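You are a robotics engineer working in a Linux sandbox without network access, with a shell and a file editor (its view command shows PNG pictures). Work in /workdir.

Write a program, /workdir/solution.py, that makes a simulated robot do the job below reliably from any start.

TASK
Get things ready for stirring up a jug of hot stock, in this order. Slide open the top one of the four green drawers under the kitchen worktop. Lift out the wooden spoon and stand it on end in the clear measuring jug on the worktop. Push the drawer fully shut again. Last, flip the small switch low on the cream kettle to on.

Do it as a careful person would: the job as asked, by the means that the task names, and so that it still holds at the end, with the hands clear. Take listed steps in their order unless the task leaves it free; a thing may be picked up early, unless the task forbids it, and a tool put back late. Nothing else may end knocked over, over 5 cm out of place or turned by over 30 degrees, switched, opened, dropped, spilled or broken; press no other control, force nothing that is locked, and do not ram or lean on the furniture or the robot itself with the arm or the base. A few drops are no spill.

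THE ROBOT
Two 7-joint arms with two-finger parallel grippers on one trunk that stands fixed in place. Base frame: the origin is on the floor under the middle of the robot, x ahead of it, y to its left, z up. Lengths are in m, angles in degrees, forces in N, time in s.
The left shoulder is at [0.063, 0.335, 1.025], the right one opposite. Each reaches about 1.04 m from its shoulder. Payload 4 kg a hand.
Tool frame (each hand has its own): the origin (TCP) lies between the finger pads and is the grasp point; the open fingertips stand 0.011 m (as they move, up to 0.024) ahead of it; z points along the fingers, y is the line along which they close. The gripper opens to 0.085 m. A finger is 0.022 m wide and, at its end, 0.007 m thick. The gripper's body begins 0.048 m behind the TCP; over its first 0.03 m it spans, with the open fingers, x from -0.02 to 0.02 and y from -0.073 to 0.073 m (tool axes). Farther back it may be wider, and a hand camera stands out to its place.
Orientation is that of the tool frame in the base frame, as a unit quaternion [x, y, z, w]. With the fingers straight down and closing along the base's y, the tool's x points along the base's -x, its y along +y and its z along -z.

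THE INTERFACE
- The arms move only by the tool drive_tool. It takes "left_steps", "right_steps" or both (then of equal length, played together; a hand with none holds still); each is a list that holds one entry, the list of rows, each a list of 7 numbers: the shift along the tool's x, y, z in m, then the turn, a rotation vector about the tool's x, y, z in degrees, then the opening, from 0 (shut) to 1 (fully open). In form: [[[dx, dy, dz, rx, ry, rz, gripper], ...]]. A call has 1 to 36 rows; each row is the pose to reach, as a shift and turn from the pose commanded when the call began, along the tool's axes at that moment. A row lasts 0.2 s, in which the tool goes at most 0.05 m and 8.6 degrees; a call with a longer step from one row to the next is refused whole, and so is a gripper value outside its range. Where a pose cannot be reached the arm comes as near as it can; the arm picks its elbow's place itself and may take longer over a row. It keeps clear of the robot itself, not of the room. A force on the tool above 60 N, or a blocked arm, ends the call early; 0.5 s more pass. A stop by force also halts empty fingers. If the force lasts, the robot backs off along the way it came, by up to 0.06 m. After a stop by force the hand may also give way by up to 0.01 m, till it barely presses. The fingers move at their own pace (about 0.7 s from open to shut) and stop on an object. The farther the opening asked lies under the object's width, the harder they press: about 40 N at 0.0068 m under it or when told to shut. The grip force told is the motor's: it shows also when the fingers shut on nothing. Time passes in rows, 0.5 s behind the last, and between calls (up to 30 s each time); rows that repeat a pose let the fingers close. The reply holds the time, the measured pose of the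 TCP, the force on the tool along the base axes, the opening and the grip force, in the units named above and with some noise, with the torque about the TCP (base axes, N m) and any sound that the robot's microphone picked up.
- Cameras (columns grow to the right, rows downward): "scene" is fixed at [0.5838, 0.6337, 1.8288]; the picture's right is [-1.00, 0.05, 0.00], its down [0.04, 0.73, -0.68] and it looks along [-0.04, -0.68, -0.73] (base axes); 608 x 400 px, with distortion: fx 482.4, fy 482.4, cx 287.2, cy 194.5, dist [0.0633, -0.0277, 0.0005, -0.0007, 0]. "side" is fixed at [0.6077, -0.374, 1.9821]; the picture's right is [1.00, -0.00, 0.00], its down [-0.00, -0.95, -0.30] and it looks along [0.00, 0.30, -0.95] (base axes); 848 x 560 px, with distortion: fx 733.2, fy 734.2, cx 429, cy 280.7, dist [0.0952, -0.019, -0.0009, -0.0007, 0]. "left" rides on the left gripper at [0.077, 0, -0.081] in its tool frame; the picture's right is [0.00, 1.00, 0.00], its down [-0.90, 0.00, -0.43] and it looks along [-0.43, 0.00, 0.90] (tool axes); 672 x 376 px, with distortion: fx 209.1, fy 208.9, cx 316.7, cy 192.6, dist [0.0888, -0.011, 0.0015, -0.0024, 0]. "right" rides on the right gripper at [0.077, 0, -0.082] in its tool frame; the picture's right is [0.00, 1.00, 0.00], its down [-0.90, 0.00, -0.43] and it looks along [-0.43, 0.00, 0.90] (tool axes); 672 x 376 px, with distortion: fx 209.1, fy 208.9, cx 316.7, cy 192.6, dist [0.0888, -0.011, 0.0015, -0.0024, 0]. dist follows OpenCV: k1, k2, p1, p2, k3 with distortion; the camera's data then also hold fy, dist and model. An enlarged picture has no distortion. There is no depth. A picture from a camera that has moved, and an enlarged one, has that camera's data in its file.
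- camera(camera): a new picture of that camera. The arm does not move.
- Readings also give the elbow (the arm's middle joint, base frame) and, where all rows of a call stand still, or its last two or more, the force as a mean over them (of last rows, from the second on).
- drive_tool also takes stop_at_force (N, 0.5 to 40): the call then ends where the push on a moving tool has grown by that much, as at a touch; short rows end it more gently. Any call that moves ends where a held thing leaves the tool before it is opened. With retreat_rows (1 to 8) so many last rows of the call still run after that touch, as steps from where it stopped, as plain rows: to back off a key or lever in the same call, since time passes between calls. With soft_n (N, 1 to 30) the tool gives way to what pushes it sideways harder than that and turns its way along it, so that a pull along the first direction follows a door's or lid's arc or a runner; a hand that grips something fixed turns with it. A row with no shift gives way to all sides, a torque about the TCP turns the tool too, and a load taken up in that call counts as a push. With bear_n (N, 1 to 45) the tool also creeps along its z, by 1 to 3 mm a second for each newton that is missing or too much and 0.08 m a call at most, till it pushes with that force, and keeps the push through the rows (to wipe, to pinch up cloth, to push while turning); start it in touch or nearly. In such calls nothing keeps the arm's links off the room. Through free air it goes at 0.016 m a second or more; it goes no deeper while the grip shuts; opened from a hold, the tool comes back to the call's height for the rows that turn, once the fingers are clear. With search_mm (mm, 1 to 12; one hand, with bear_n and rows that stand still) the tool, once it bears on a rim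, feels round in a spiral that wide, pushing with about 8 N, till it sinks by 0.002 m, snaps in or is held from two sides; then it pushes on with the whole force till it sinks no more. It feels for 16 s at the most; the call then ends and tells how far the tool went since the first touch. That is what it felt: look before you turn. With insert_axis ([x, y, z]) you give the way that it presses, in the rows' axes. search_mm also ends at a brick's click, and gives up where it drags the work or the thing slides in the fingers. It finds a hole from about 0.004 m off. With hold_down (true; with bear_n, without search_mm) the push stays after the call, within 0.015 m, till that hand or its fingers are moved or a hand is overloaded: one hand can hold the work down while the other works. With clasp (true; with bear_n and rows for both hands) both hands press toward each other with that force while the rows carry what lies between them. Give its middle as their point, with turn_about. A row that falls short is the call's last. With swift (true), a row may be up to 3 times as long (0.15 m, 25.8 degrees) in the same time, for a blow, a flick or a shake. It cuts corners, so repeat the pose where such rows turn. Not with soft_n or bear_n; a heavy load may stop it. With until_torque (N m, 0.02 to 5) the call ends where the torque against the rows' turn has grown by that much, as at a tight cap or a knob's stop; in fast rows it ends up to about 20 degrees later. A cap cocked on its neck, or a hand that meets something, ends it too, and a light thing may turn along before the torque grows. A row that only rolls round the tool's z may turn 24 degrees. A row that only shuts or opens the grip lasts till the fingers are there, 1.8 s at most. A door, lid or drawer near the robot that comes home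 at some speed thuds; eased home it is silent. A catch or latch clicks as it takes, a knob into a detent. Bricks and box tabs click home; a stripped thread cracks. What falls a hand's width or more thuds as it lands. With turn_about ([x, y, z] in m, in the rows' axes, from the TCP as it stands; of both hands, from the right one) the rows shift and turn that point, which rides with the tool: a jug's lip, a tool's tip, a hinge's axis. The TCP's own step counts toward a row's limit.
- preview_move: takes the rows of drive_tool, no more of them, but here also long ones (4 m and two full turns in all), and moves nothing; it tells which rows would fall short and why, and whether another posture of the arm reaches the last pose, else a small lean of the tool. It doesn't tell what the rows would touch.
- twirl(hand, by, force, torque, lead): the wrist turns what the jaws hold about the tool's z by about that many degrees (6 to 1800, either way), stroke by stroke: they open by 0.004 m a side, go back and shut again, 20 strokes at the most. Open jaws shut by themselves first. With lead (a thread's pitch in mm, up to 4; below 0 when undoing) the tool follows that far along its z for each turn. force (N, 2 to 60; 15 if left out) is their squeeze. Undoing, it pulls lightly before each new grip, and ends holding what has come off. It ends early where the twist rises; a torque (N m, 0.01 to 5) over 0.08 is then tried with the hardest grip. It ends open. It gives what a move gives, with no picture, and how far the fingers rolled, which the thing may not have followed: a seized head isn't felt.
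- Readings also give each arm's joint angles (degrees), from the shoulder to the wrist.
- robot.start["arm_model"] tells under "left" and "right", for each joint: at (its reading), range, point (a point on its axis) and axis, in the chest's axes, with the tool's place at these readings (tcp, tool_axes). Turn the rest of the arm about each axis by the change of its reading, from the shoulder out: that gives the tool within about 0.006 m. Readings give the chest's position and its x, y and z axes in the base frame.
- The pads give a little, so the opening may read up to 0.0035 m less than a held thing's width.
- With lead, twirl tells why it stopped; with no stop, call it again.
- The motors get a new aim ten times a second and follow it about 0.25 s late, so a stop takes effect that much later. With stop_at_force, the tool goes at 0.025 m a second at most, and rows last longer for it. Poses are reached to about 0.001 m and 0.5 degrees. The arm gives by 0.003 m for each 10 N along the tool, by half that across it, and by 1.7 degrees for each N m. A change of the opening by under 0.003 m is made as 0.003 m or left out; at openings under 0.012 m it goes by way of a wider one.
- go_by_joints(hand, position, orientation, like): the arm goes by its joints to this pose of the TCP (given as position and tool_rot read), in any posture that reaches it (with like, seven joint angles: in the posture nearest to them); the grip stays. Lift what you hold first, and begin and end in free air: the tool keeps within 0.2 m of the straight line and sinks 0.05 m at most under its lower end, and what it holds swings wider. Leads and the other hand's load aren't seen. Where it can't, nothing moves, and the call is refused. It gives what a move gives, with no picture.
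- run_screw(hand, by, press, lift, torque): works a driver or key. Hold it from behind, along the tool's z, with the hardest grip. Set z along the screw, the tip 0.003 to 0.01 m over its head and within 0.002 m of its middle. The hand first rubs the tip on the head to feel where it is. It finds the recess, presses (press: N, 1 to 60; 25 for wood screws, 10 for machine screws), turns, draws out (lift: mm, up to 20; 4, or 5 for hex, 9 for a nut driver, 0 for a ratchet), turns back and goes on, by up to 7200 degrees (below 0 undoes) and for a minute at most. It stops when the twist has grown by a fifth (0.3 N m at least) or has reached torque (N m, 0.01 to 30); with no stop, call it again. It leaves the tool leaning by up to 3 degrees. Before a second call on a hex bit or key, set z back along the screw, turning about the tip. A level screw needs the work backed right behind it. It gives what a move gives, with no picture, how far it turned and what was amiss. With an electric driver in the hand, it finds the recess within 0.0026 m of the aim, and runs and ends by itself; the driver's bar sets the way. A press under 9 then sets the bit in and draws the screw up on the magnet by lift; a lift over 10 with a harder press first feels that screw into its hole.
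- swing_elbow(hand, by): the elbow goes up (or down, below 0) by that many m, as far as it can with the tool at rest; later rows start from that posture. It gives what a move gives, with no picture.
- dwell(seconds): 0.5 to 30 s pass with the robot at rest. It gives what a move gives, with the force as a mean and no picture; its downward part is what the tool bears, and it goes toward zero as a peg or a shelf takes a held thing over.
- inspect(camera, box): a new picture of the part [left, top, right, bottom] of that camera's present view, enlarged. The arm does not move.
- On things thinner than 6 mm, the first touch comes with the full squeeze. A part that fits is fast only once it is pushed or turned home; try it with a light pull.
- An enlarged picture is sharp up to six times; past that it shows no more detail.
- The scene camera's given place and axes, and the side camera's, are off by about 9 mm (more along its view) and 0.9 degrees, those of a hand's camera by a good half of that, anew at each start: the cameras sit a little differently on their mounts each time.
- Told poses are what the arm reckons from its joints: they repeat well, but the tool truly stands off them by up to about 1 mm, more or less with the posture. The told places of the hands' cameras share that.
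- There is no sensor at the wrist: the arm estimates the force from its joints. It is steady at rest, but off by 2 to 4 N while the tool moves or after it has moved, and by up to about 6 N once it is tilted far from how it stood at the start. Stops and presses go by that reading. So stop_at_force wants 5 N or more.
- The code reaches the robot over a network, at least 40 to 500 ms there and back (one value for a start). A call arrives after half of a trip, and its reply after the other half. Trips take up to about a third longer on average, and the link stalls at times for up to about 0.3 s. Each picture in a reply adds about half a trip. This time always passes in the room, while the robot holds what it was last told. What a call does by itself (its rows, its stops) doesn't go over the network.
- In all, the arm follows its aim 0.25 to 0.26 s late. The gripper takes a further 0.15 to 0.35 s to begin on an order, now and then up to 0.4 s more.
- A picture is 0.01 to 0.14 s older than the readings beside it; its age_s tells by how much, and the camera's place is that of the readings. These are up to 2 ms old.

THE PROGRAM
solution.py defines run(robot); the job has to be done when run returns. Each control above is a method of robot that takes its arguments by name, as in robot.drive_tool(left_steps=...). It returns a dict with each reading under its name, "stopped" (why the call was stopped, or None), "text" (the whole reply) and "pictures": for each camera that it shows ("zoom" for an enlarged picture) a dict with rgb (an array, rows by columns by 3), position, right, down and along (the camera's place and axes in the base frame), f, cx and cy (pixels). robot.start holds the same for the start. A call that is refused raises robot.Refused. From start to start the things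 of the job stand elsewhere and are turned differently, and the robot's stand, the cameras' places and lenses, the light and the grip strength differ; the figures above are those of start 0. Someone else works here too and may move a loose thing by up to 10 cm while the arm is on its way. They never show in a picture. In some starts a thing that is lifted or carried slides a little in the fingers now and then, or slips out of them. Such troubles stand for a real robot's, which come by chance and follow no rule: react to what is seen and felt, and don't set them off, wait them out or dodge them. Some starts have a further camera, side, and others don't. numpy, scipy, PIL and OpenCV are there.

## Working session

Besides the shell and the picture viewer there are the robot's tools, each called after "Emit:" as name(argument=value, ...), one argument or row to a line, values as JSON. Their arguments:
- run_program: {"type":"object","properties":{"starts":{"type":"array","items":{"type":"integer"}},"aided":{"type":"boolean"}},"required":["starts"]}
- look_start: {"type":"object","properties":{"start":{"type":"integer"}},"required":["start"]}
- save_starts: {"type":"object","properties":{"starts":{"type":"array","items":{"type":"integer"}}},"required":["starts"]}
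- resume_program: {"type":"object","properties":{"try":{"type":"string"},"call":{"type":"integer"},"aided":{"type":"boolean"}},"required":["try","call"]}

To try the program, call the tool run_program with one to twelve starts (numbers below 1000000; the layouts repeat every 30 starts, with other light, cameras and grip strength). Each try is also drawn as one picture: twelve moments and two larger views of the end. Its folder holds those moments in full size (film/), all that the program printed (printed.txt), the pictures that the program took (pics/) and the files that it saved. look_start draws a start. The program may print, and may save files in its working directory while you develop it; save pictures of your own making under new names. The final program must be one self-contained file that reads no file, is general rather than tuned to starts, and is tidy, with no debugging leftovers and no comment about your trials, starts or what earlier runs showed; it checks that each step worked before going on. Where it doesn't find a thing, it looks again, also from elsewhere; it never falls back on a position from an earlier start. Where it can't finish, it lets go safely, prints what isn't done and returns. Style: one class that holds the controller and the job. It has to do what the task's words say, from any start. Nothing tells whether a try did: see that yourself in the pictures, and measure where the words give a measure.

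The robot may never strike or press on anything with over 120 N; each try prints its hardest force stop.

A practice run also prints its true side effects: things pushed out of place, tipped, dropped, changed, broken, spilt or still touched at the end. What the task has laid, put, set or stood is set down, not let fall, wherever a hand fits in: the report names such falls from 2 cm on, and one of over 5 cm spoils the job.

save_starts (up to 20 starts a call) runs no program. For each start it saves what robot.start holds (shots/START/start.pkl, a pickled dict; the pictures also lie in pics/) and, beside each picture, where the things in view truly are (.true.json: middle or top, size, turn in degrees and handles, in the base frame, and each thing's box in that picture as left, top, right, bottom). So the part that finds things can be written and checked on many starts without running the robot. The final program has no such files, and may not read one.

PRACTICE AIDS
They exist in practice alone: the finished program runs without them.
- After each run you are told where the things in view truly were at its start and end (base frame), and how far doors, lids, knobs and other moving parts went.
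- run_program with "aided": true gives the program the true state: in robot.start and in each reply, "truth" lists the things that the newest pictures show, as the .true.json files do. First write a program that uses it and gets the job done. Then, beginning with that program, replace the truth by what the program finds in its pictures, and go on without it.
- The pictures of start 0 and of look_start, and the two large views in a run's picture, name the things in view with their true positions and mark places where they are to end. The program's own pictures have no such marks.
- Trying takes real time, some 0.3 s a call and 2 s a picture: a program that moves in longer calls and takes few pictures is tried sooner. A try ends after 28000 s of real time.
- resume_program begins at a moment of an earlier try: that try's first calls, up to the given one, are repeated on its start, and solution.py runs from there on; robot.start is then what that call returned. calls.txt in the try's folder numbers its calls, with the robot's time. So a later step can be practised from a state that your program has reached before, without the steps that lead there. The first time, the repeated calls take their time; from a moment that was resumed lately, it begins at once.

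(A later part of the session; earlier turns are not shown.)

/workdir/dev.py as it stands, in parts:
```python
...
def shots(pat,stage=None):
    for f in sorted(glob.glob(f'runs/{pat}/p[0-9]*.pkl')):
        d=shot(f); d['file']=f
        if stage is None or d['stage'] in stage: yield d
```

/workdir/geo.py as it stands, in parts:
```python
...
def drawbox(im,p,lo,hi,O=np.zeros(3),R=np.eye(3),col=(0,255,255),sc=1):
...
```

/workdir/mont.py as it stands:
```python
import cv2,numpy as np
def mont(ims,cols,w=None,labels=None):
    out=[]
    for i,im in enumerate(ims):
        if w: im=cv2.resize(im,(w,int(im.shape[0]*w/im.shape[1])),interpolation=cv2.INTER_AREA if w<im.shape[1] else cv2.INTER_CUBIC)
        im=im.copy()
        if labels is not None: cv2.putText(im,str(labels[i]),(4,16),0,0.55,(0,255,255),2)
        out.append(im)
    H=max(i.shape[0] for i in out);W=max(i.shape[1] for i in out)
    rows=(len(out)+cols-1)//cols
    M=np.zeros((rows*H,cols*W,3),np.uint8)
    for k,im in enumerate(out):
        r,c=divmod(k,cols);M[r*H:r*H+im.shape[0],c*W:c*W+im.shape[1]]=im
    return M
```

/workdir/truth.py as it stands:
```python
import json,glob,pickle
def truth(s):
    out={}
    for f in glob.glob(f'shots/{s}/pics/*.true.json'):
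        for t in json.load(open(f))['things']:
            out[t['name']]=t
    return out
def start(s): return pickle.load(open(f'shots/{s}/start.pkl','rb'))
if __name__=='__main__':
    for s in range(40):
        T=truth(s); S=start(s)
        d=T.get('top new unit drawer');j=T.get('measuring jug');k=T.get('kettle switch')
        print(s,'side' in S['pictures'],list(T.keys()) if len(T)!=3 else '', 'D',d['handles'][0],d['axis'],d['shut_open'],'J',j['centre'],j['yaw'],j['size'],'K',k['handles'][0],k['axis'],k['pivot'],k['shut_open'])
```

Emit:
run_program(
  starts=[1,2,3,9,18,20,26,27,29],
  aided=true,
)

```text
start 1: the program ran to its end; ended at 68 s after 28 calls; force stops 0; side effects: none; picture: runs/008_start1/film.png
truly, at the start (base frame, m): top new unit drawer middle [0.834, 0.332, 0.778], slid to 0.0 (shut 0.0, open 0.475); measuring jug middle [0.903, 0.012, 0.982], turned 135.0 degrees; kettle switch middle [0.939, 0.136, 0.948], turned to 0.0 degrees (shut 0.0, open 14.0); microwave power dial middle [0.355, 0.506, 1.104], turned to 180.0 degrees (shut 0.0, open 180.0); slice of bread middle [0.379, 0.776, 1.193]; side plate middle [0.379, 0.775, 1.19], turned 135.0 degrees; milk jug middle [0.479, 0.674, 1.23], turned 135.0 degrees; microwave door middle [0.212, 0.687, 1.051], turned to 0.0 degrees (shut 0.0, open 100.0); microwave timer dial middle [0.355, 0.506, 1.007], turned to 0.0 degrees (shut 0.0, open 300.0); mug middle [0.515, 0.444, 0.957], turned -105.0 degrees
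truly, at the end (base frame, m): top new unit drawer middle [0.513, 0.011, 0.778], slid to 0.4548 (shut 0.0, open 0.475); wooden spoon middle [0.597, 0.102, 0.767], turned -41.0 degrees; measuring jug middle [0.903, 0.012, 0.982], turned 135.0 degrees; kettle switch middle [0.939, 0.136, 0.948], turned to 0.0 degrees (shut 0.0, open 14.0); teaspoon middle [0.727, 0.189, 0.917], turned 145.0 degrees; microwave door middle [0.212, 0.687, 1.051], turned to 0.0 degrees (shut 0.0, open 100.0); toaster browning dial middle [0.678, 0.325, 0.948], turned to 100.0 degrees (shut 0.0, open 250.0); toaster cancel button middle [0.639, 0.37, 0.948], slid to -0.0 (shut 0.0, open 0.002); kettle base middle [0.93, 0.247, 0.921], turned -25.0 degrees; microwave power dial middle [0.355, 0.506, 1.104], turned to 180.0 degrees (shut 0.0, open 180.0); mug middle [0.515, 0.444, 0.957], turned -105.0 degrees; side plate middle [0.379, 0.775, 1.19], turned 135.0 degrees; slice of bread middle [0.379, 0.776, 1.193]; toaster lever middle [0.735, 0.424, 1.036], slid to -0.0 (shut 0.0, open 0.076); kettle middle [0.958, 0.233, 1.024], turned -25.0 degrees; microwave timer dial middle [0.355, 0.506, 1.007], turned to 0.0 degrees (shut 0.0, open 300.0)
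truly, parts that move: top new unit drawer slides from 0 (shut) to 475 (open) mm: 0 at the start, 0 to 454.8 on the way, 454.8 at the end; kettle switch turns from 0 (shut) to 14 (open) degrees: 0 at the start, 0 to 0 on the way, 0 at the end; microwave power dial turns from 0 (shut) to 180 (open) degrees: 180 at the start, 180 to 180 on the way, 180 at the end; microwave door turns from 0 (shut) to 100 (open) degrees: 0 at the start, 0 to 0 on the way, 0 at the end; microwave timer dial turns from 0 (shut) to 300 (open) degrees: 0 at the start, 0 to 0 on the way, 0 at the end; toaster browning dial turns from 0 (shut) to 250 (open) degrees: 100 at the start, 100 to 100 on the way, 100 at the end; kettle lid turns from 0 (shut) to 82 (open) degrees: -0 at the start, -0 to -0 on the way, -0 at the end; kitchen scale tare button slides from 0 (shut) to 2 (open) mm: -0 at the start, -0 to -0 on the way, -0 at the end
SPOON model 0.420 plan 0.455 got 0.454 False [0.369 0.005] -86 [0.365 0.064]

start 2: the program ran to its end; ended at 71 s after 29 calls; force stops 0; side effects: none; picture: runs/008_start2/film.png
truly, at the start (base frame, m): top new unit drawer middle [0.65, -0.658, 0.778], slid to 0.0 (shut 0.0, open 0.475); measuring jug middle [0.33, -0.726, 0.982], turned 45.0 degrees; kettle switch middle [0.454, -0.763, 0.948], turned to 0.0 degrees (shut 0.0, open 14.0)
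truly, at the end (base frame, m): top new unit drawer middle [0.456, -0.463, 0.778], slid to 0.2757 (shut 0.0, open 0.475); wooden spoon middle [0.453, -0.595, 0.767], turned -104.0 degrees; measuring jug middle [0.33, -0.726, 0.982], turned 45.0 degrees; kettle switch middle [0.454, -0.763, 0.948], turned to 0.0 degrees (shut 0.0, open 14.0); teaspoon middle [0.508, -0.55, 0.917], turned 55.0 degrees; toaster browning dial middle [0.643, -0.502, 0.948], turned to 100.0 degrees (shut 0.0, open 250.0); mug middle [0.762, -0.338, 0.957], turned 165.0 degrees; toaster lever middle [0.742, -0.558, 1.036], slid to -0.0 (shut 0.0, open 0.076); kettle base middle [0.565, -0.753, 0.921], turned -115.0 degrees; toaster middle [0.764, -0.58, 1.005], turned -135.0 degrees; kettle middle [0.551, -0.782, 1.024], turned -115.0 degrees
truly, parts that move: top new unit drawer slides from 0 (shut) to 475 (open) mm: 0 at the start, 0 to 279.5 on the way, 275.7 at the end; kettle switch turns from 0 (shut) to 14 (open) degrees: 0 at the start, 0 to 0 on the way, 0 at the end; kettle lid turns from 0 (shut) to 82 (open) degrees: -0 at the start, -0 to -0 on the way, -0 at the end; toaster browning dial turns from 0 (shut) to 250 (open) degrees: 100 at the start, 100 to 100 on the way, 100 at the end; kitchen scale tare button slides from 0 (shut) to 2 (open) mm: -0 at the start, -0 to -0 on the way, -0 at the end; toaster lever slides from 0 (shut) to 76 (open) mm: -0 at the start, -0 to -0 on the way, -0 at the end; washing machine soap drawer slides from 0 (shut) to 200 (open) mm: 0 at the start, 0 to 0 on the way, 0 at the end; toaster cancel button slides from 0 (shut) to 2 (open) mm: -0 at the start, -0 to -0 on the way, -0 at the end
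SPOON model 0.260 plan 0.330 got 0.280 True [ 0.337 -0.095] -59 [ 0.307 -0.044]

start 3: the program ran to its end; ended at 62 s after 26 calls; force stops 0; side effects: none; picture: runs/008_start3/film.png
truly, at the start (base frame, m): top new unit drawer middle [0.725, 0.045, 0.778], slid to 0.0 (shut 0.0, open 0.475); measuring jug middle [0.547, -0.23, 0.982], turned 90.0 degrees; kettle switch middle [0.66, -0.168, 0.948], turned to 0.0 degrees (shut 0.0, open 14.0); teaspoon middle [0.548, 0.02, 0.917], turned 100.0 degrees; toaster browning dial middle [0.609, 0.15, 0.948], turned to 100.0 degrees (shut 0.0, open 250.0); toaster cancel button middle [0.613, 0.21, 0.948], slid to -0.0 (shut 0.0, open 0.002); kettle lid middle [0.734, -0.086, 1.125], turned to -0.0 degrees (shut 0.0, open 82.0); toaster lever middle [0.719, 0.18, 1.036], slid to -0.0 (shut 0.0, open 0.076); microwave power dial middle [0.508, 0.507, 1.104], turned to 180.0 degrees (shut 0.0, open 180.0); mug middle [0.578, 0.35, 0.957], turned -150.0 degrees
truly, at the end (base frame, m): top new unit drawer middle [0.378, 0.045, 0.778], slid to 0.3471 (shut 0.0, open 0.475); wooden spoon middle [0.343, 0.133, 0.767], turned 60.0 degrees; measuring jug middle [0.547, -0.23, 0.982], turned 90.0 degrees; kettle switch middle [0.66, -0.168, 0.948], turned to 0.0 degrees (shut 0.0, open 14.0); teaspoon middle [0.548, 0.02, 0.917], turned 100.0 degrees; toaster browning dial middle [0.609, 0.15, 0.948], turned to 100.0 degrees (shut 0.0, open 250.0); toaster cancel button middle [0.613, 0.21, 0.948], slid to -0.0 (shut 0.0, open 0.002); mug middle [0.578, 0.35, 0.957], turned -150.0 degrees; kettle base middle [0.732, -0.083, 0.921], turned -70.0 degrees; toaster lever middle [0.719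, 0.18, 1.036], slid to -0.0 (shut 0.0, open 0.076); kettle middle [0.743, -0.112, 1.024], turned -70.0 degrees; toaster middle [0.75, 0.18, 1.005], turned -90.0 degrees
truly, parts that move: top new unit drawer slides from 0 (shut) to 475 (open) mm: 0 at the start, 0 to 347.1 on the way, 347.1 at the end; kettle switch turns from 0 (shut) to 14 (open) degrees: 0 at the start, 0 to 0 on the way, 0 at the end; toaster browning dial turns from 0 (shut) to 250 (open) degrees: 100 at the start, 100 to 100 on the way, 100 at the end; toaster cancel button slides from 0 (shut) to 2 (open) mm: -0 at the start, -0 to -0 on the way, -0 at the end; kettle lid turns from 0 (shut) to 82 (open) degrees: -0 at the start, -0 to -0 on the way, -0 at the end; toaster lever slides from 0 (shut) to 76 (open) mm: -0 at the start, -0 to -0 on the way, -0 at the end; microwave power dial turns from 0 (shut) to 180 (open) degrees: 180 at the start, 180 to 180 on the way, 180 at the end; microwave timer dial turns from 0 (shut) to 300 (open) degrees: 0 at the start, 0 to 0 on the way, 0 at the end
SPOON model 0.340 plan 0.350 got 0.348 False [0.21  0.088] 60 [0.18  0.037]

start 9: the program ran to its end; ended at 82 s after 35 calls; force stops 0; side effects: none; picture: runs/008_start9/film.png
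truly, at the start (base frame, m): top new unit drawer middle [0.686, -0.552, 0.778], slid to 0.0 (shut 0.0, open 0.475); measuring jug middle [0.365, -0.62, 0.982], turned 45.0 degrees; kettle switch middle [0.489, -0.657, 0.948], turned to 0.0 degrees (shut 0.0, open 14.0); teaspoon middle [0.543, -0.444, 0.917], turned 55.0 degrees
truly, at the end (base frame, m): top new unit drawer middle [0.505, -0.37, 0.778], slid to 0.2564 (shut 0.0, open 0.475); wooden spoon middle [0.625, -0.339, 0.767], turned 131.0 degrees; measuring jug middle [0.365, -0.62, 0.982], turned 45.0 degrees; kettle switch middle [0.489, -0.657, 0.948], turned to 0.0 degrees (shut 0.0, open 14.0); teaspoon middle [0.543, -0.444, 0.917], turned 55.0 degrees; toaster browning dial middle [0.678, -0.396, 0.948], turned to 100.0 degrees (shut 0.0, open 250.0); toaster cancel button middle [0.723, -0.356, 0.948], slid to -0.0 (shut 0.0, open 0.002); mug middle [0.798, -0.232, 0.957], turned 165.0 degrees; toaster lever middle [0.777, -0.452, 1.036], slid to -0.0 (shut 0.0, open 0.076); kettle base middle [0.6, -0.647, 0.921], turned -115.0 degrees; toaster middle [0.799, -0.474, 1.005], turned -135.0 degrees; kettle middle [0.587, -0.676, 1.024], turned -115.0 degrees
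truly, parts that move: top new unit drawer slides from 0 (shut) to 475 (open) mm: 0 at the start, 0 to 259.8 on the way, 256.4 at the end; kettle switch turns from 0 (shut) to 14 (open) degrees: 0 at the start, 0 to 0 on the way, 0 at the end; kettle lid turns from 0 (shut) to 82 (open) degrees: -0 at the start, -0 to -0 on the way, -0 at the end; toaster browning dial turns from 0 (shut) to 250 (open) degrees: 100 at the start, 100 to 100 on the way, 100 at the end; kitchen scale tare button slides from 0 (shut) to 2 (open) mm: -0 at the start, -0 to -0 on the way, -0 at the end; washing machine soap drawer slides from 0 (shut) to 200 (open) mm: 0 at the start, 0 to 0 on the way, 0 at the end; toaster cancel button slides from 0 (shut) to 2 (open) mm: -0 at the start, -0 to -0 on the way, -0 at the end; second new unit drawer slides from 0 (shut) to 475 (open) mm: 0 at the start, 0 to 0 on the way, 0 at the end
SPOON model 0.215 plan 0.285 got 0.261 True [0.308 0.107] 176 [0.367 0.103]

start 18: the program ran to its end; ended at 75 s after 31 calls; force stops 0; side effects: none; picture: runs/008_start18/film.png
truly, at the start (base frame, m): top new unit drawer middle [0.693, 0.332, 0.778], slid to 0.0 (shut 0.0, open 0.475); measuring jug middle [0.762, 0.012, 0.982], turned 135.0 degrees; kettle switch middle [0.798, 0.136, 0.948], turned to 0.0 degrees (shut 0.0, open 14.0); microwave power dial middle [0.214, 0.506, 1.104], turned to 180.0 degrees (shut 0.0, open 180.0); toaster browning dial middle [0.537, 0.325, 0.948], turned to 100.0 degrees (shut 0.0, open 250.0); toaster cancel button middle [0.497, 0.37, 0.948], slid to -0.0 (shut 0.0, open 0.002); teaspoon middle [0.585, 0.19, 0.917], turned 145.0 degrees; mug middle [0.373, 0.444, 0.957],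 turned -105.0 degrees; toaster lever middle [0.593, 0.424, 1.036], slid to -0.0 (shut 0.0, open 0.076); microwave timer dial middle [0.214, 0.506, 1.007], turned to 0.0 degrees (shut 0.0, open 300.0)
truly, at the end (base frame, m): top new unit drawer middle [0.505, 0.145, 0.778], slid to 0.2655 (shut 0.0, open 0.475); wooden spoon middle [0.557, 0.22, 0.767], turned -132.0 degrees; measuring jug middle [0.762, 0.012, 0.982], turned 135.0 degrees; kettle switch middle [0.798, 0.136, 0.948], turned to 0.0 degrees (shut 0.0, open 14.0); teaspoon middle [0.585, 0.19, 0.917], turned 145.0 degrees; toaster browning dial middle [0.537, 0.325, 0.948], turned to 100.0 degrees (shut 0.0, open 250.0); toaster cancel button middle [0.497, 0.37, 0.948], slid to -0.0 (shut 0.0, open 0.002); mug middle [0.373, 0.444, 0.957], turned -105.0 degrees; kettle base middle [0.788, 0.247, 0.921], turned -25.0 degrees; toaster lever middle [0.593, 0.424, 1.036], slid to -0.0 (shut 0.0, open 0.076); kettle middle [0.817, 0.233, 1.024], turned -25.0 degrees; toaster middle [0.615, 0.445, 1.005], turned -45.0 degrees
truly, parts that move: top new unit drawer slides from 0 (shut) to 475 (open) mm: 0 at the start, 0 to 269.7 on the way, 265.5 at the end; kettle switch turns from 0 (shut) to 14 (open) degrees: 0 at the start, 0 to 0 on the way, 0 at the end; microwave power dial turns from 0 (shut) to 180 (open) degrees: 180 at the start, 180 to 180 on the way, 180 at the end; toaster browning dial turns from 0 (shut) to 250 (open) degrees: 100 at the start, 100 to 100 on the way, 100 at the end; toaster cancel button slides from 0 (shut) to 2 (open) mm: -0 at the start, -0 to -0 on the way, -0 at the end; toaster lever slides from 0 (shut) to 76 (open) mm: -0 at the start, -0 to -0 on the way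, -0 at the end; microwave timer dial turns from 0 (shut) to 300 (open) degrees: 0 at the start, 0 to 0 on the way, 0 at the end; kettle lid turns from 0 (shut) to 82 (open) degrees: -0 at the start, -0 to -0 on the way, -0 at the end
SPOON model 0.220 plan 0.290 got 0.271 True [0.335 0.017] -177 [0.395 0.021]

start 20: the program ran to its end; ended at 72 s after 30 calls; force stops 0; side effects: none; picture: runs/008_start20/film.png
truly, at the start (base frame, m): top new unit drawer middle [0.693, 0.332, 0.778], slid to 0.0 (shut 0.0, open 0.475); measuring jug middle [0.762, 0.012, 0.982], turned 135.0 degrees; kettle switch middle [0.798, 0.136, 0.948], turned to 0.0 degrees (shut 0.0, open 14.0); microwave power dial middle [0.214, 0.506, 1.104], turned to 180.0 degrees (shut 0.0, open 180.0); toaster cancel button middle [0.497, 0.37, 0.948], slid to -0.0 (shut 0.0, open 0.002); toaster browning dial middle [0.537, 0.325, 0.948], turned to 100.0 degrees (shut 0.0, open 250.0); mug middle [0.373, 0.444, 0.957], turned -105.0 degrees; microwave timer dial middle [0.214, 0.506, 1.007], turned to 0.0 degrees (shut 0.0, open 300.0); teaspoon middle [0.585, 0.19, 0.917], turned 145.0 degrees; toaster lever middle [0.593, 0.424, 1.036], slid to -0.0 (shut 0.0, open 0.076)
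truly, at the end (base frame, m): top new unit drawer middle [0.505, 0.144, 0.778], slid to 0.266 (shut 0.0, open 0.475); wooden spoon middle [0.485, 0.172, 0.767], turned 57.0 degrees; measuring jug middle [0.762, 0.012, 0.982], turned 135.0 degrees; kettle switch middle [0.798, 0.136, 0.948], turned to 0.0 degrees (shut 0.0, open 14.0); teaspoon middle [0.585, 0.19, 0.917], turned 145.0 degrees; toaster browning dial middle [0.537, 0.325, 0.948], turned to 100.0 degrees (shut 0.0, open 250.0); toaster cancel button middle [0.497, 0.37, 0.948], slid to -0.0 (shut 0.0, open 0.002); mug middle [0.373, 0.444, 0.957], turned -105.0 degrees; kettle base middle [0.788, 0.247, 0.921], turned -25.0 degrees; toaster lever middle [0.593, 0.424, 1.036], slid to -0.0 (shut 0.0, open 0.076); kettle middle [0.817, 0.233, 1.024], turned -25.0 degrees; toaster middle [0.615, 0.445, 1.005], turned -45.0 degrees
truly, parts that move: top new unit drawer slides from 0 (shut) to 475 (open) mm: 0 at the start, 0 to 269.6 on the way, 266 at the end; kettle switch turns from 0 (shut) to 14 (open) degrees: 0 at the start, 0 to 0 on the way, 0 at the end; microwave power dial turns from 0 (shut) to 180 (open) degrees: 180 at the start, 180 to 180 on the way, 180 at the end; toaster cancel button slides from 0 (shut) to 2 (open) mm: -0 at the start, -0 to -0 on the way, -0 at the end; toaster browning dial turns from 0 (shut) to 250 (open) degrees: 100 at the start, 100 to 100 on the way, 100 at the end; microwave timer dial turns from 0 (shut) to 300 (open) degrees: 0 at the start, 0 to 0 on the way, 0 at the end; toaster lever slides from 0 (shut) to 76 (open) mm: -0 at the start, -0 to -0 on the way, -0 at the end; kettle lid turns from 0 (shut) to 82 (open) degrees: -0 at the start, -0 to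 -0 on the way, -0 at the end
SPOON model 0.220 plan 0.290 got 0.270 True [0.25  0.034] 12 [0.192 0.023]

start 26: the program ran to its end; ended at 68 s after 29 calls; force stops 0; side effects: none; picture: runs/008_start26/film.png
truly, at the start (base frame, m): top new unit drawer middle [0.825, 0.145, 0.778], slid to 0.0 (shut 0.0, open 0.475); measuring jug middle [0.647, -0.13, 0.982], turned 90.0 degrees; kettle switch middle [0.76, -0.068, 0.948], turned to 0.0 degrees (shut 0.0, open 14.0)
truly, at the end (base frame, m): top new unit drawer middle [0.374, 0.145, 0.778], slid to 0.451 (shut 0.0, open 0.475); wooden spoon middle [0.349, 0.068, 0.767], turned 73.0 degrees; measuring jug middle [0.647, -0.13, 0.982], turned 90.0 degrees; kettle switch middle [0.76, -0.068, 0.948], turned to 0.0 degrees (shut 0.0, open 14.0); teaspoon middle [0.648, 0.12, 0.917], turned 100.0 degrees; toaster browning dial middle [0.709, 0.25, 0.948], turned to 100.0 degrees (shut 0.0, open 250.0); toaster cancel button middle [0.713, 0.31, 0.948], slid to -0.0 (shut 0.0, open 0.002); kettle base middle [0.832, 0.017, 0.921], turned -70.0 degrees; mug middle [0.678, 0.45, 0.957], turned -150.0 degrees; kettle middle [0.843, -0.012, 1.024], turned -70.0 degrees; toaster lever middle [0.819, 0.28, 1.036], slid to -0.0 (shut 0.0, open 0.076); toaster middle [0.85, 0.28, 1.005], turned -90.0 degrees
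truly, parts that move: top new unit drawer slides from 0 (shut) to 475 (open) mm: 0 at the start, 0 to 451 on the way, 451 at the end; kettle switch turns from 0 (shut) to 14 (open) degrees: 0 at the start, 0 to 0 on the way, 0 at the end; microwave power dial turns from 0 (shut) to 180 (open) degrees: 180 at the start, 180 to 180 on the way, 180 at the end; microwave timer dial turns from 0 (shut) to 300 (open) degrees: 0 at the start, 0 to 0 on the way, 0 at the end; toaster cancel button slides from 0 (shut) to 2 (open) mm: -0 at the start, -0 to -0 on the way, -0 at the end; kettle lid turns from 0 (shut) to 82 (open) degrees: -0 at the start, -0 to -0 on the way, -0 at the end; kitchen scale tare button slides from 0 (shut) to 2 (open) mm: -0 at the start, -0 to -0 on the way, -0 at the end; washing machine soap drawer slides from 0 (shut) to 200 (open) mm: 0 at the start, 0 to 0 on the way, 0 at the end
SPOON model 0.440 plan 0.455 got 0.452 False [ 0.22  -0.077] 73 [ 0.202 -0.134]

start 27: the program ran to its end; ended at 77 s after 35 calls; force stops 0; side effects: none; picture: runs/008_start27/film.png
truly, at the start (base frame, m): top new unit drawer middle [0.686, -0.622, 0.778], slid to 0.0 (shut 0.0, open 0.475); measuring jug middle [0.389, -0.64, 0.982], turned 51.0 degrees; kettle switch middle [0.489, -0.727, 0.948], turned to 0.0 degrees (shut 0.0, open 14.0); teaspoon middle [0.543, -0.515, 0.917], turned 55.0 degrees
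truly, at the end (base frame, m): top new unit drawer middle [0.491, -0.427, 0.778], slid to 0.2756 (shut 0.0, open 0.475); wooden spoon middle [0.598, -0.51, 0.767], turned -33.0 degrees; measuring jug middle [0.389, -0.64, 0.982], turned 51.0 degrees; kettle switch middle [0.489, -0.727, 0.948], turned to 0.0 degrees (shut 0.0, open 14.0); teaspoon middle [0.543, -0.515, 0.917], turned 55.0 degrees; toaster browning dial middle [0.678, -0.466, 0.948], turned to 100.0 degrees (shut 0.0, open 250.0); toaster cancel button middle [0.723, -0.427, 0.948], slid to -0.0 (shut 0.0, open 0.002); mug middle [0.798, -0.303, 0.957], turned 165.0 degrees; toaster lever middle [0.777, -0.523, 1.036], slid to -0.0 (shut 0.0, open 0.076); toaster middle [0.799, -0.545, 1.005], turned -135.0 degrees; kettle base middle [0.6, -0.718, 0.921], turned -115.0 degrees
truly, parts that move: top new unit drawer slides from 0 (shut) to 475 (open) mm: 0 at the start, 0 to 279.4 on the way, 275.6 at the end; kettle switch turns from 0 (shut) to 14 (open) degrees: 0 at the start, 0 to 0 on the way, 0 at the end; kettle lid turns from 0 (shut) to 82 (open) degrees: -0 at the start, -0 to -0 on the way, -0 at the end; toaster browning dial turns from 0 (shut) to 250 (open) degrees: 100 at the start, 100 to 100 on the way, 100 at the end; kitchen scale tare button slides from 0 (shut) to 2 (open) mm: -0 at the start, -0 to -0 on the way, -0 at the end; microwave power dial turns from 0 (shut) to 180 (open) degrees: 180 at the start, 180 to 180 on the way, 180 at the end; microwave timer dial turns from 0 (shut) to 300 (open) degrees: 0 at the start, 0 to 0 on the way, 0 at the end; toaster cancel button slides from 0 (shut) to 2 (open) mm: -0 at the start, -0 to -0 on the way, -0 at the end
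SPOON model 0.265 plan 0.335 got 0.281 True [0.379 0.017] 12 [0.321 0.006]

start 29: the program ran to its end; ended at 72 s after 35 calls; force stops 0; side effects: none; picture: runs/008_start29/film.png
truly, at the start (base frame, m): top new unit drawer middle [0.693, 0.403, 0.778], slid to 0.0 (shut 0.0, open 0.475); measuring jug middle [0.762, 0.082, 0.982], turned 135.0 degrees; kettle switch middle [0.798, 0.206, 0.948], turned to 0.0 degrees (shut 0.0, open 14.0); microwave power dial middle [0.214, 0.576, 1.104], turned to 180.0 degrees (shut 0.0, open 180.0); toaster browning dial middle [0.537, 0.396, 0.948], turned to 100.0 degrees (shut 0.0, open 250.0); teaspoon middle [0.585, 0.26, 0.917], turned 145.0 degrees; toaster cancel button middle [0.497, 0.441, 0.948], slid to -0.0 (shut 0.0, open 0.002); mug middle [0.373, 0.515, 0.957], turned -105.0 degrees
truly, at the end (base frame, m): top new unit drawer middle [0.504, 0.214, 0.778], slid to 0.2673 (shut 0.0, open 0.475); wooden spoon middle [0.594, 0.358, 0.767], turned 26.0 degrees; measuring jug middle [0.762, 0.082, 0.982], turned 135.0 degrees; kettle switch middle [0.798, 0.206, 0.948], turned to 0.0 degrees (shut 0.0, open 14.0); teaspoon middle [0.585, 0.26, 0.917], turned 145.0 degrees; toaster browning dial middle [0.537, 0.396, 0.948], turned to 100.0 degrees (shut 0.0, open 250.0); toaster cancel button middle [0.497, 0.441, 0.948], slid to -0.0 (shut 0.0, open 0.002); grout float middle [-0.071, -0.735, 0.855], turned 129.0 degrees; kettle base middle [0.788, 0.317, 0.921], turned -25.0 degrees; mug middle [0.373, 0.515, 0.957], turned -105.0 degrees; toaster lever middle [0.593, 0.494, 1.036], slid to -0.0 (shut 0.0, open 0.076); kettle middle [0.817, 0.304, 1.024], turned -25.0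 degrees; toaster middle [0.615, 0.516, 1.005], turned -45.0 degrees
truly, parts that move: top new unit drawer slides from 0 (shut) to 475 (open) mm: 0 at the start, 0 to 269.8 on the way, 267.3 at the end; kettle switch turns from 0 (shut) to 14 (open) degrees: 0 at the start, 0 to 0 on the way, 0 at the end; microwave power dial turns from 0 (shut) to 180 (open) degrees: 180 at the start, 180 to 180 on the way, 180 at the end; toaster browning dial turns from 0 (shut) to 250 (open) degrees: 100 at the start, 100 to 100 on the way, 100 at the end; toaster cancel button slides from 0 (shut) to 2 (open) mm: -0 at the start, -0 to -0 on the way, -0 at the end; kettle lid turns from 0 (shut) to 82 (open) degrees: -0 at the start, -0 to -0 on the way, -0 at the end; kitchen scale tare button slides from 0 (shut) to 2 (open) mm: -0 at the start, -0 to -0 on the way, -0 at the end; toaster lever slides from 0 (shut) to 76 (open) mm: -0 at the start, -0 to -0 on the way, -0 at the end
SPOON model 0.220 plan 0.290 got 0.270 True [0.41  0.038] -19 [0.354 0.058]
```

```bash
cd /workdir
python3 - <<'E'
from dev import *
from geo import *
from mont import mont
ims=[]
for s in (2,18,29):
  for d in shots(f'008_start{s}',('inside','low')):
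    p=d['pic']; im=np.uint8(255*(p['rgb'][...,::-1]/255.)**0.6).copy(); O,R=d['origin'],d['heading']; dd=[t['now'] for t in d['truth'] if t['name'].startswith('top')][0]
    drawbox(im,p,[0.030-dd,-0.298,0.726],[0.048-dd,0.298,0.866],O,R)
    drawbox(im,p,[0.064-dd,-0.235,0.759],[0.54-dd,0.235,0.83],O,R,(0,0,255))
    drawbox(im,p,[0.007,-1,0.87],[0.62,1,0.91],O,R,(255,0,255))
    ims.append(im)
cv2.imwrite('v/a.png',mont(ims,2))
E
```

```text
(no output)
```

View /workdir/v/a.png

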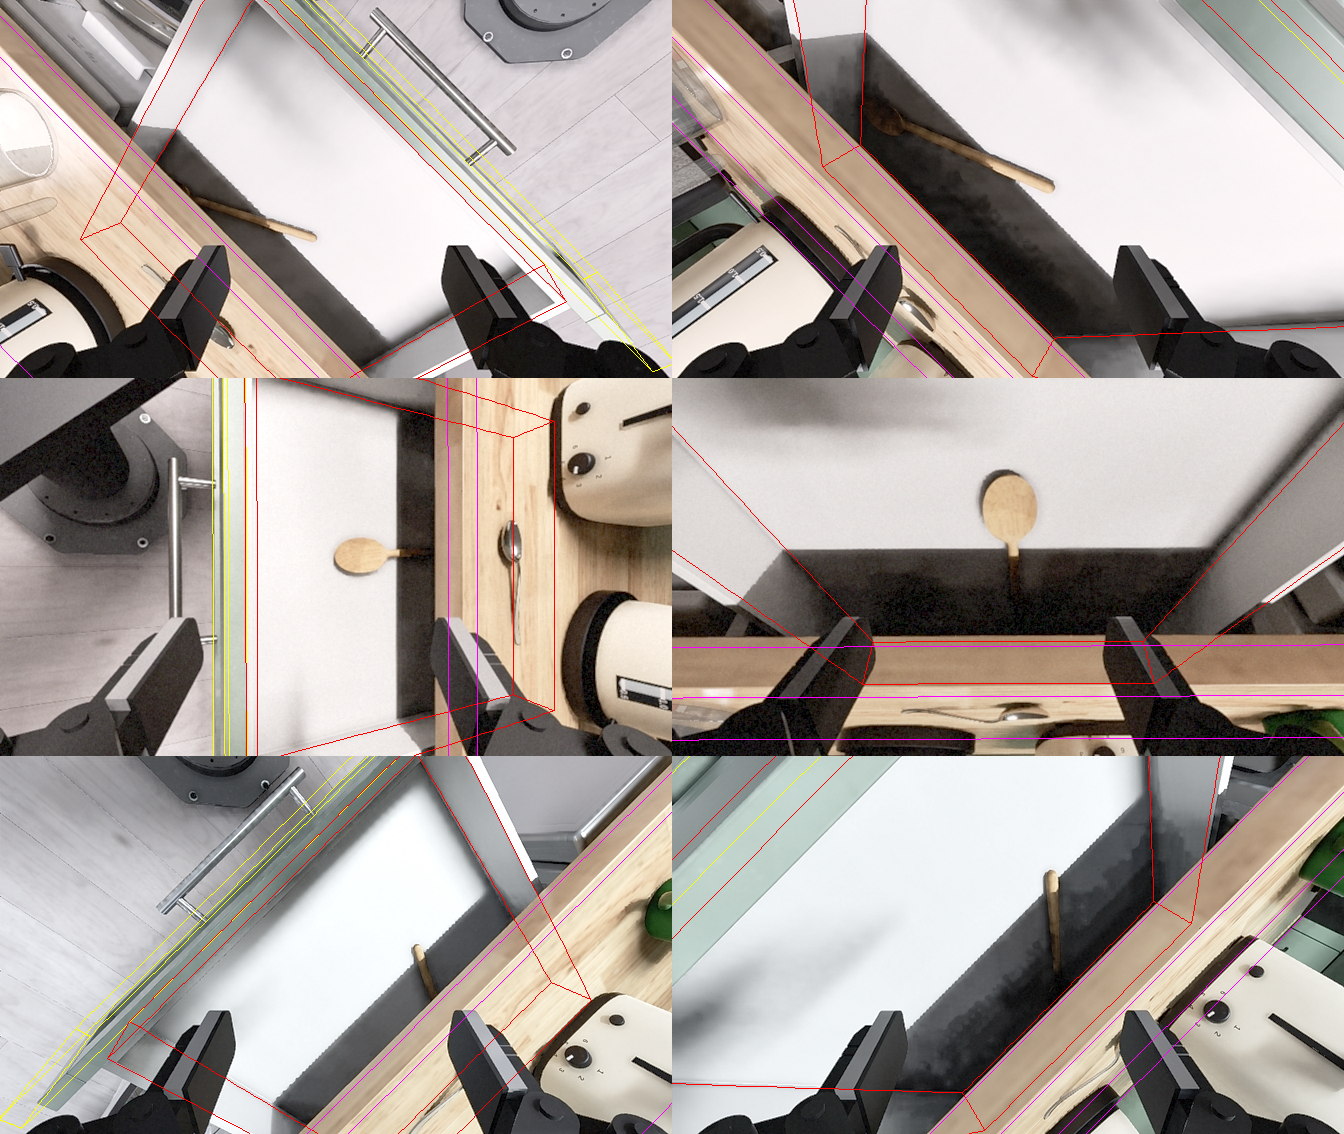

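```bash
cd /workdir && ls && wc -l src/*.py dbg.py e3.py dev.py
```

```text
dbg.py
dev.py
e1.py
e2.py
e3.py
e4.py
geo.py
kin.py
lib.py
mont.py
pics
runs
shots
solution.py
src
start0
t_open.py
truth.py
v
  196 src/0head.py
  312 src/1plan.py
   29 dbg.py
   45 e3.py
   28 dev.py
  610 total
```

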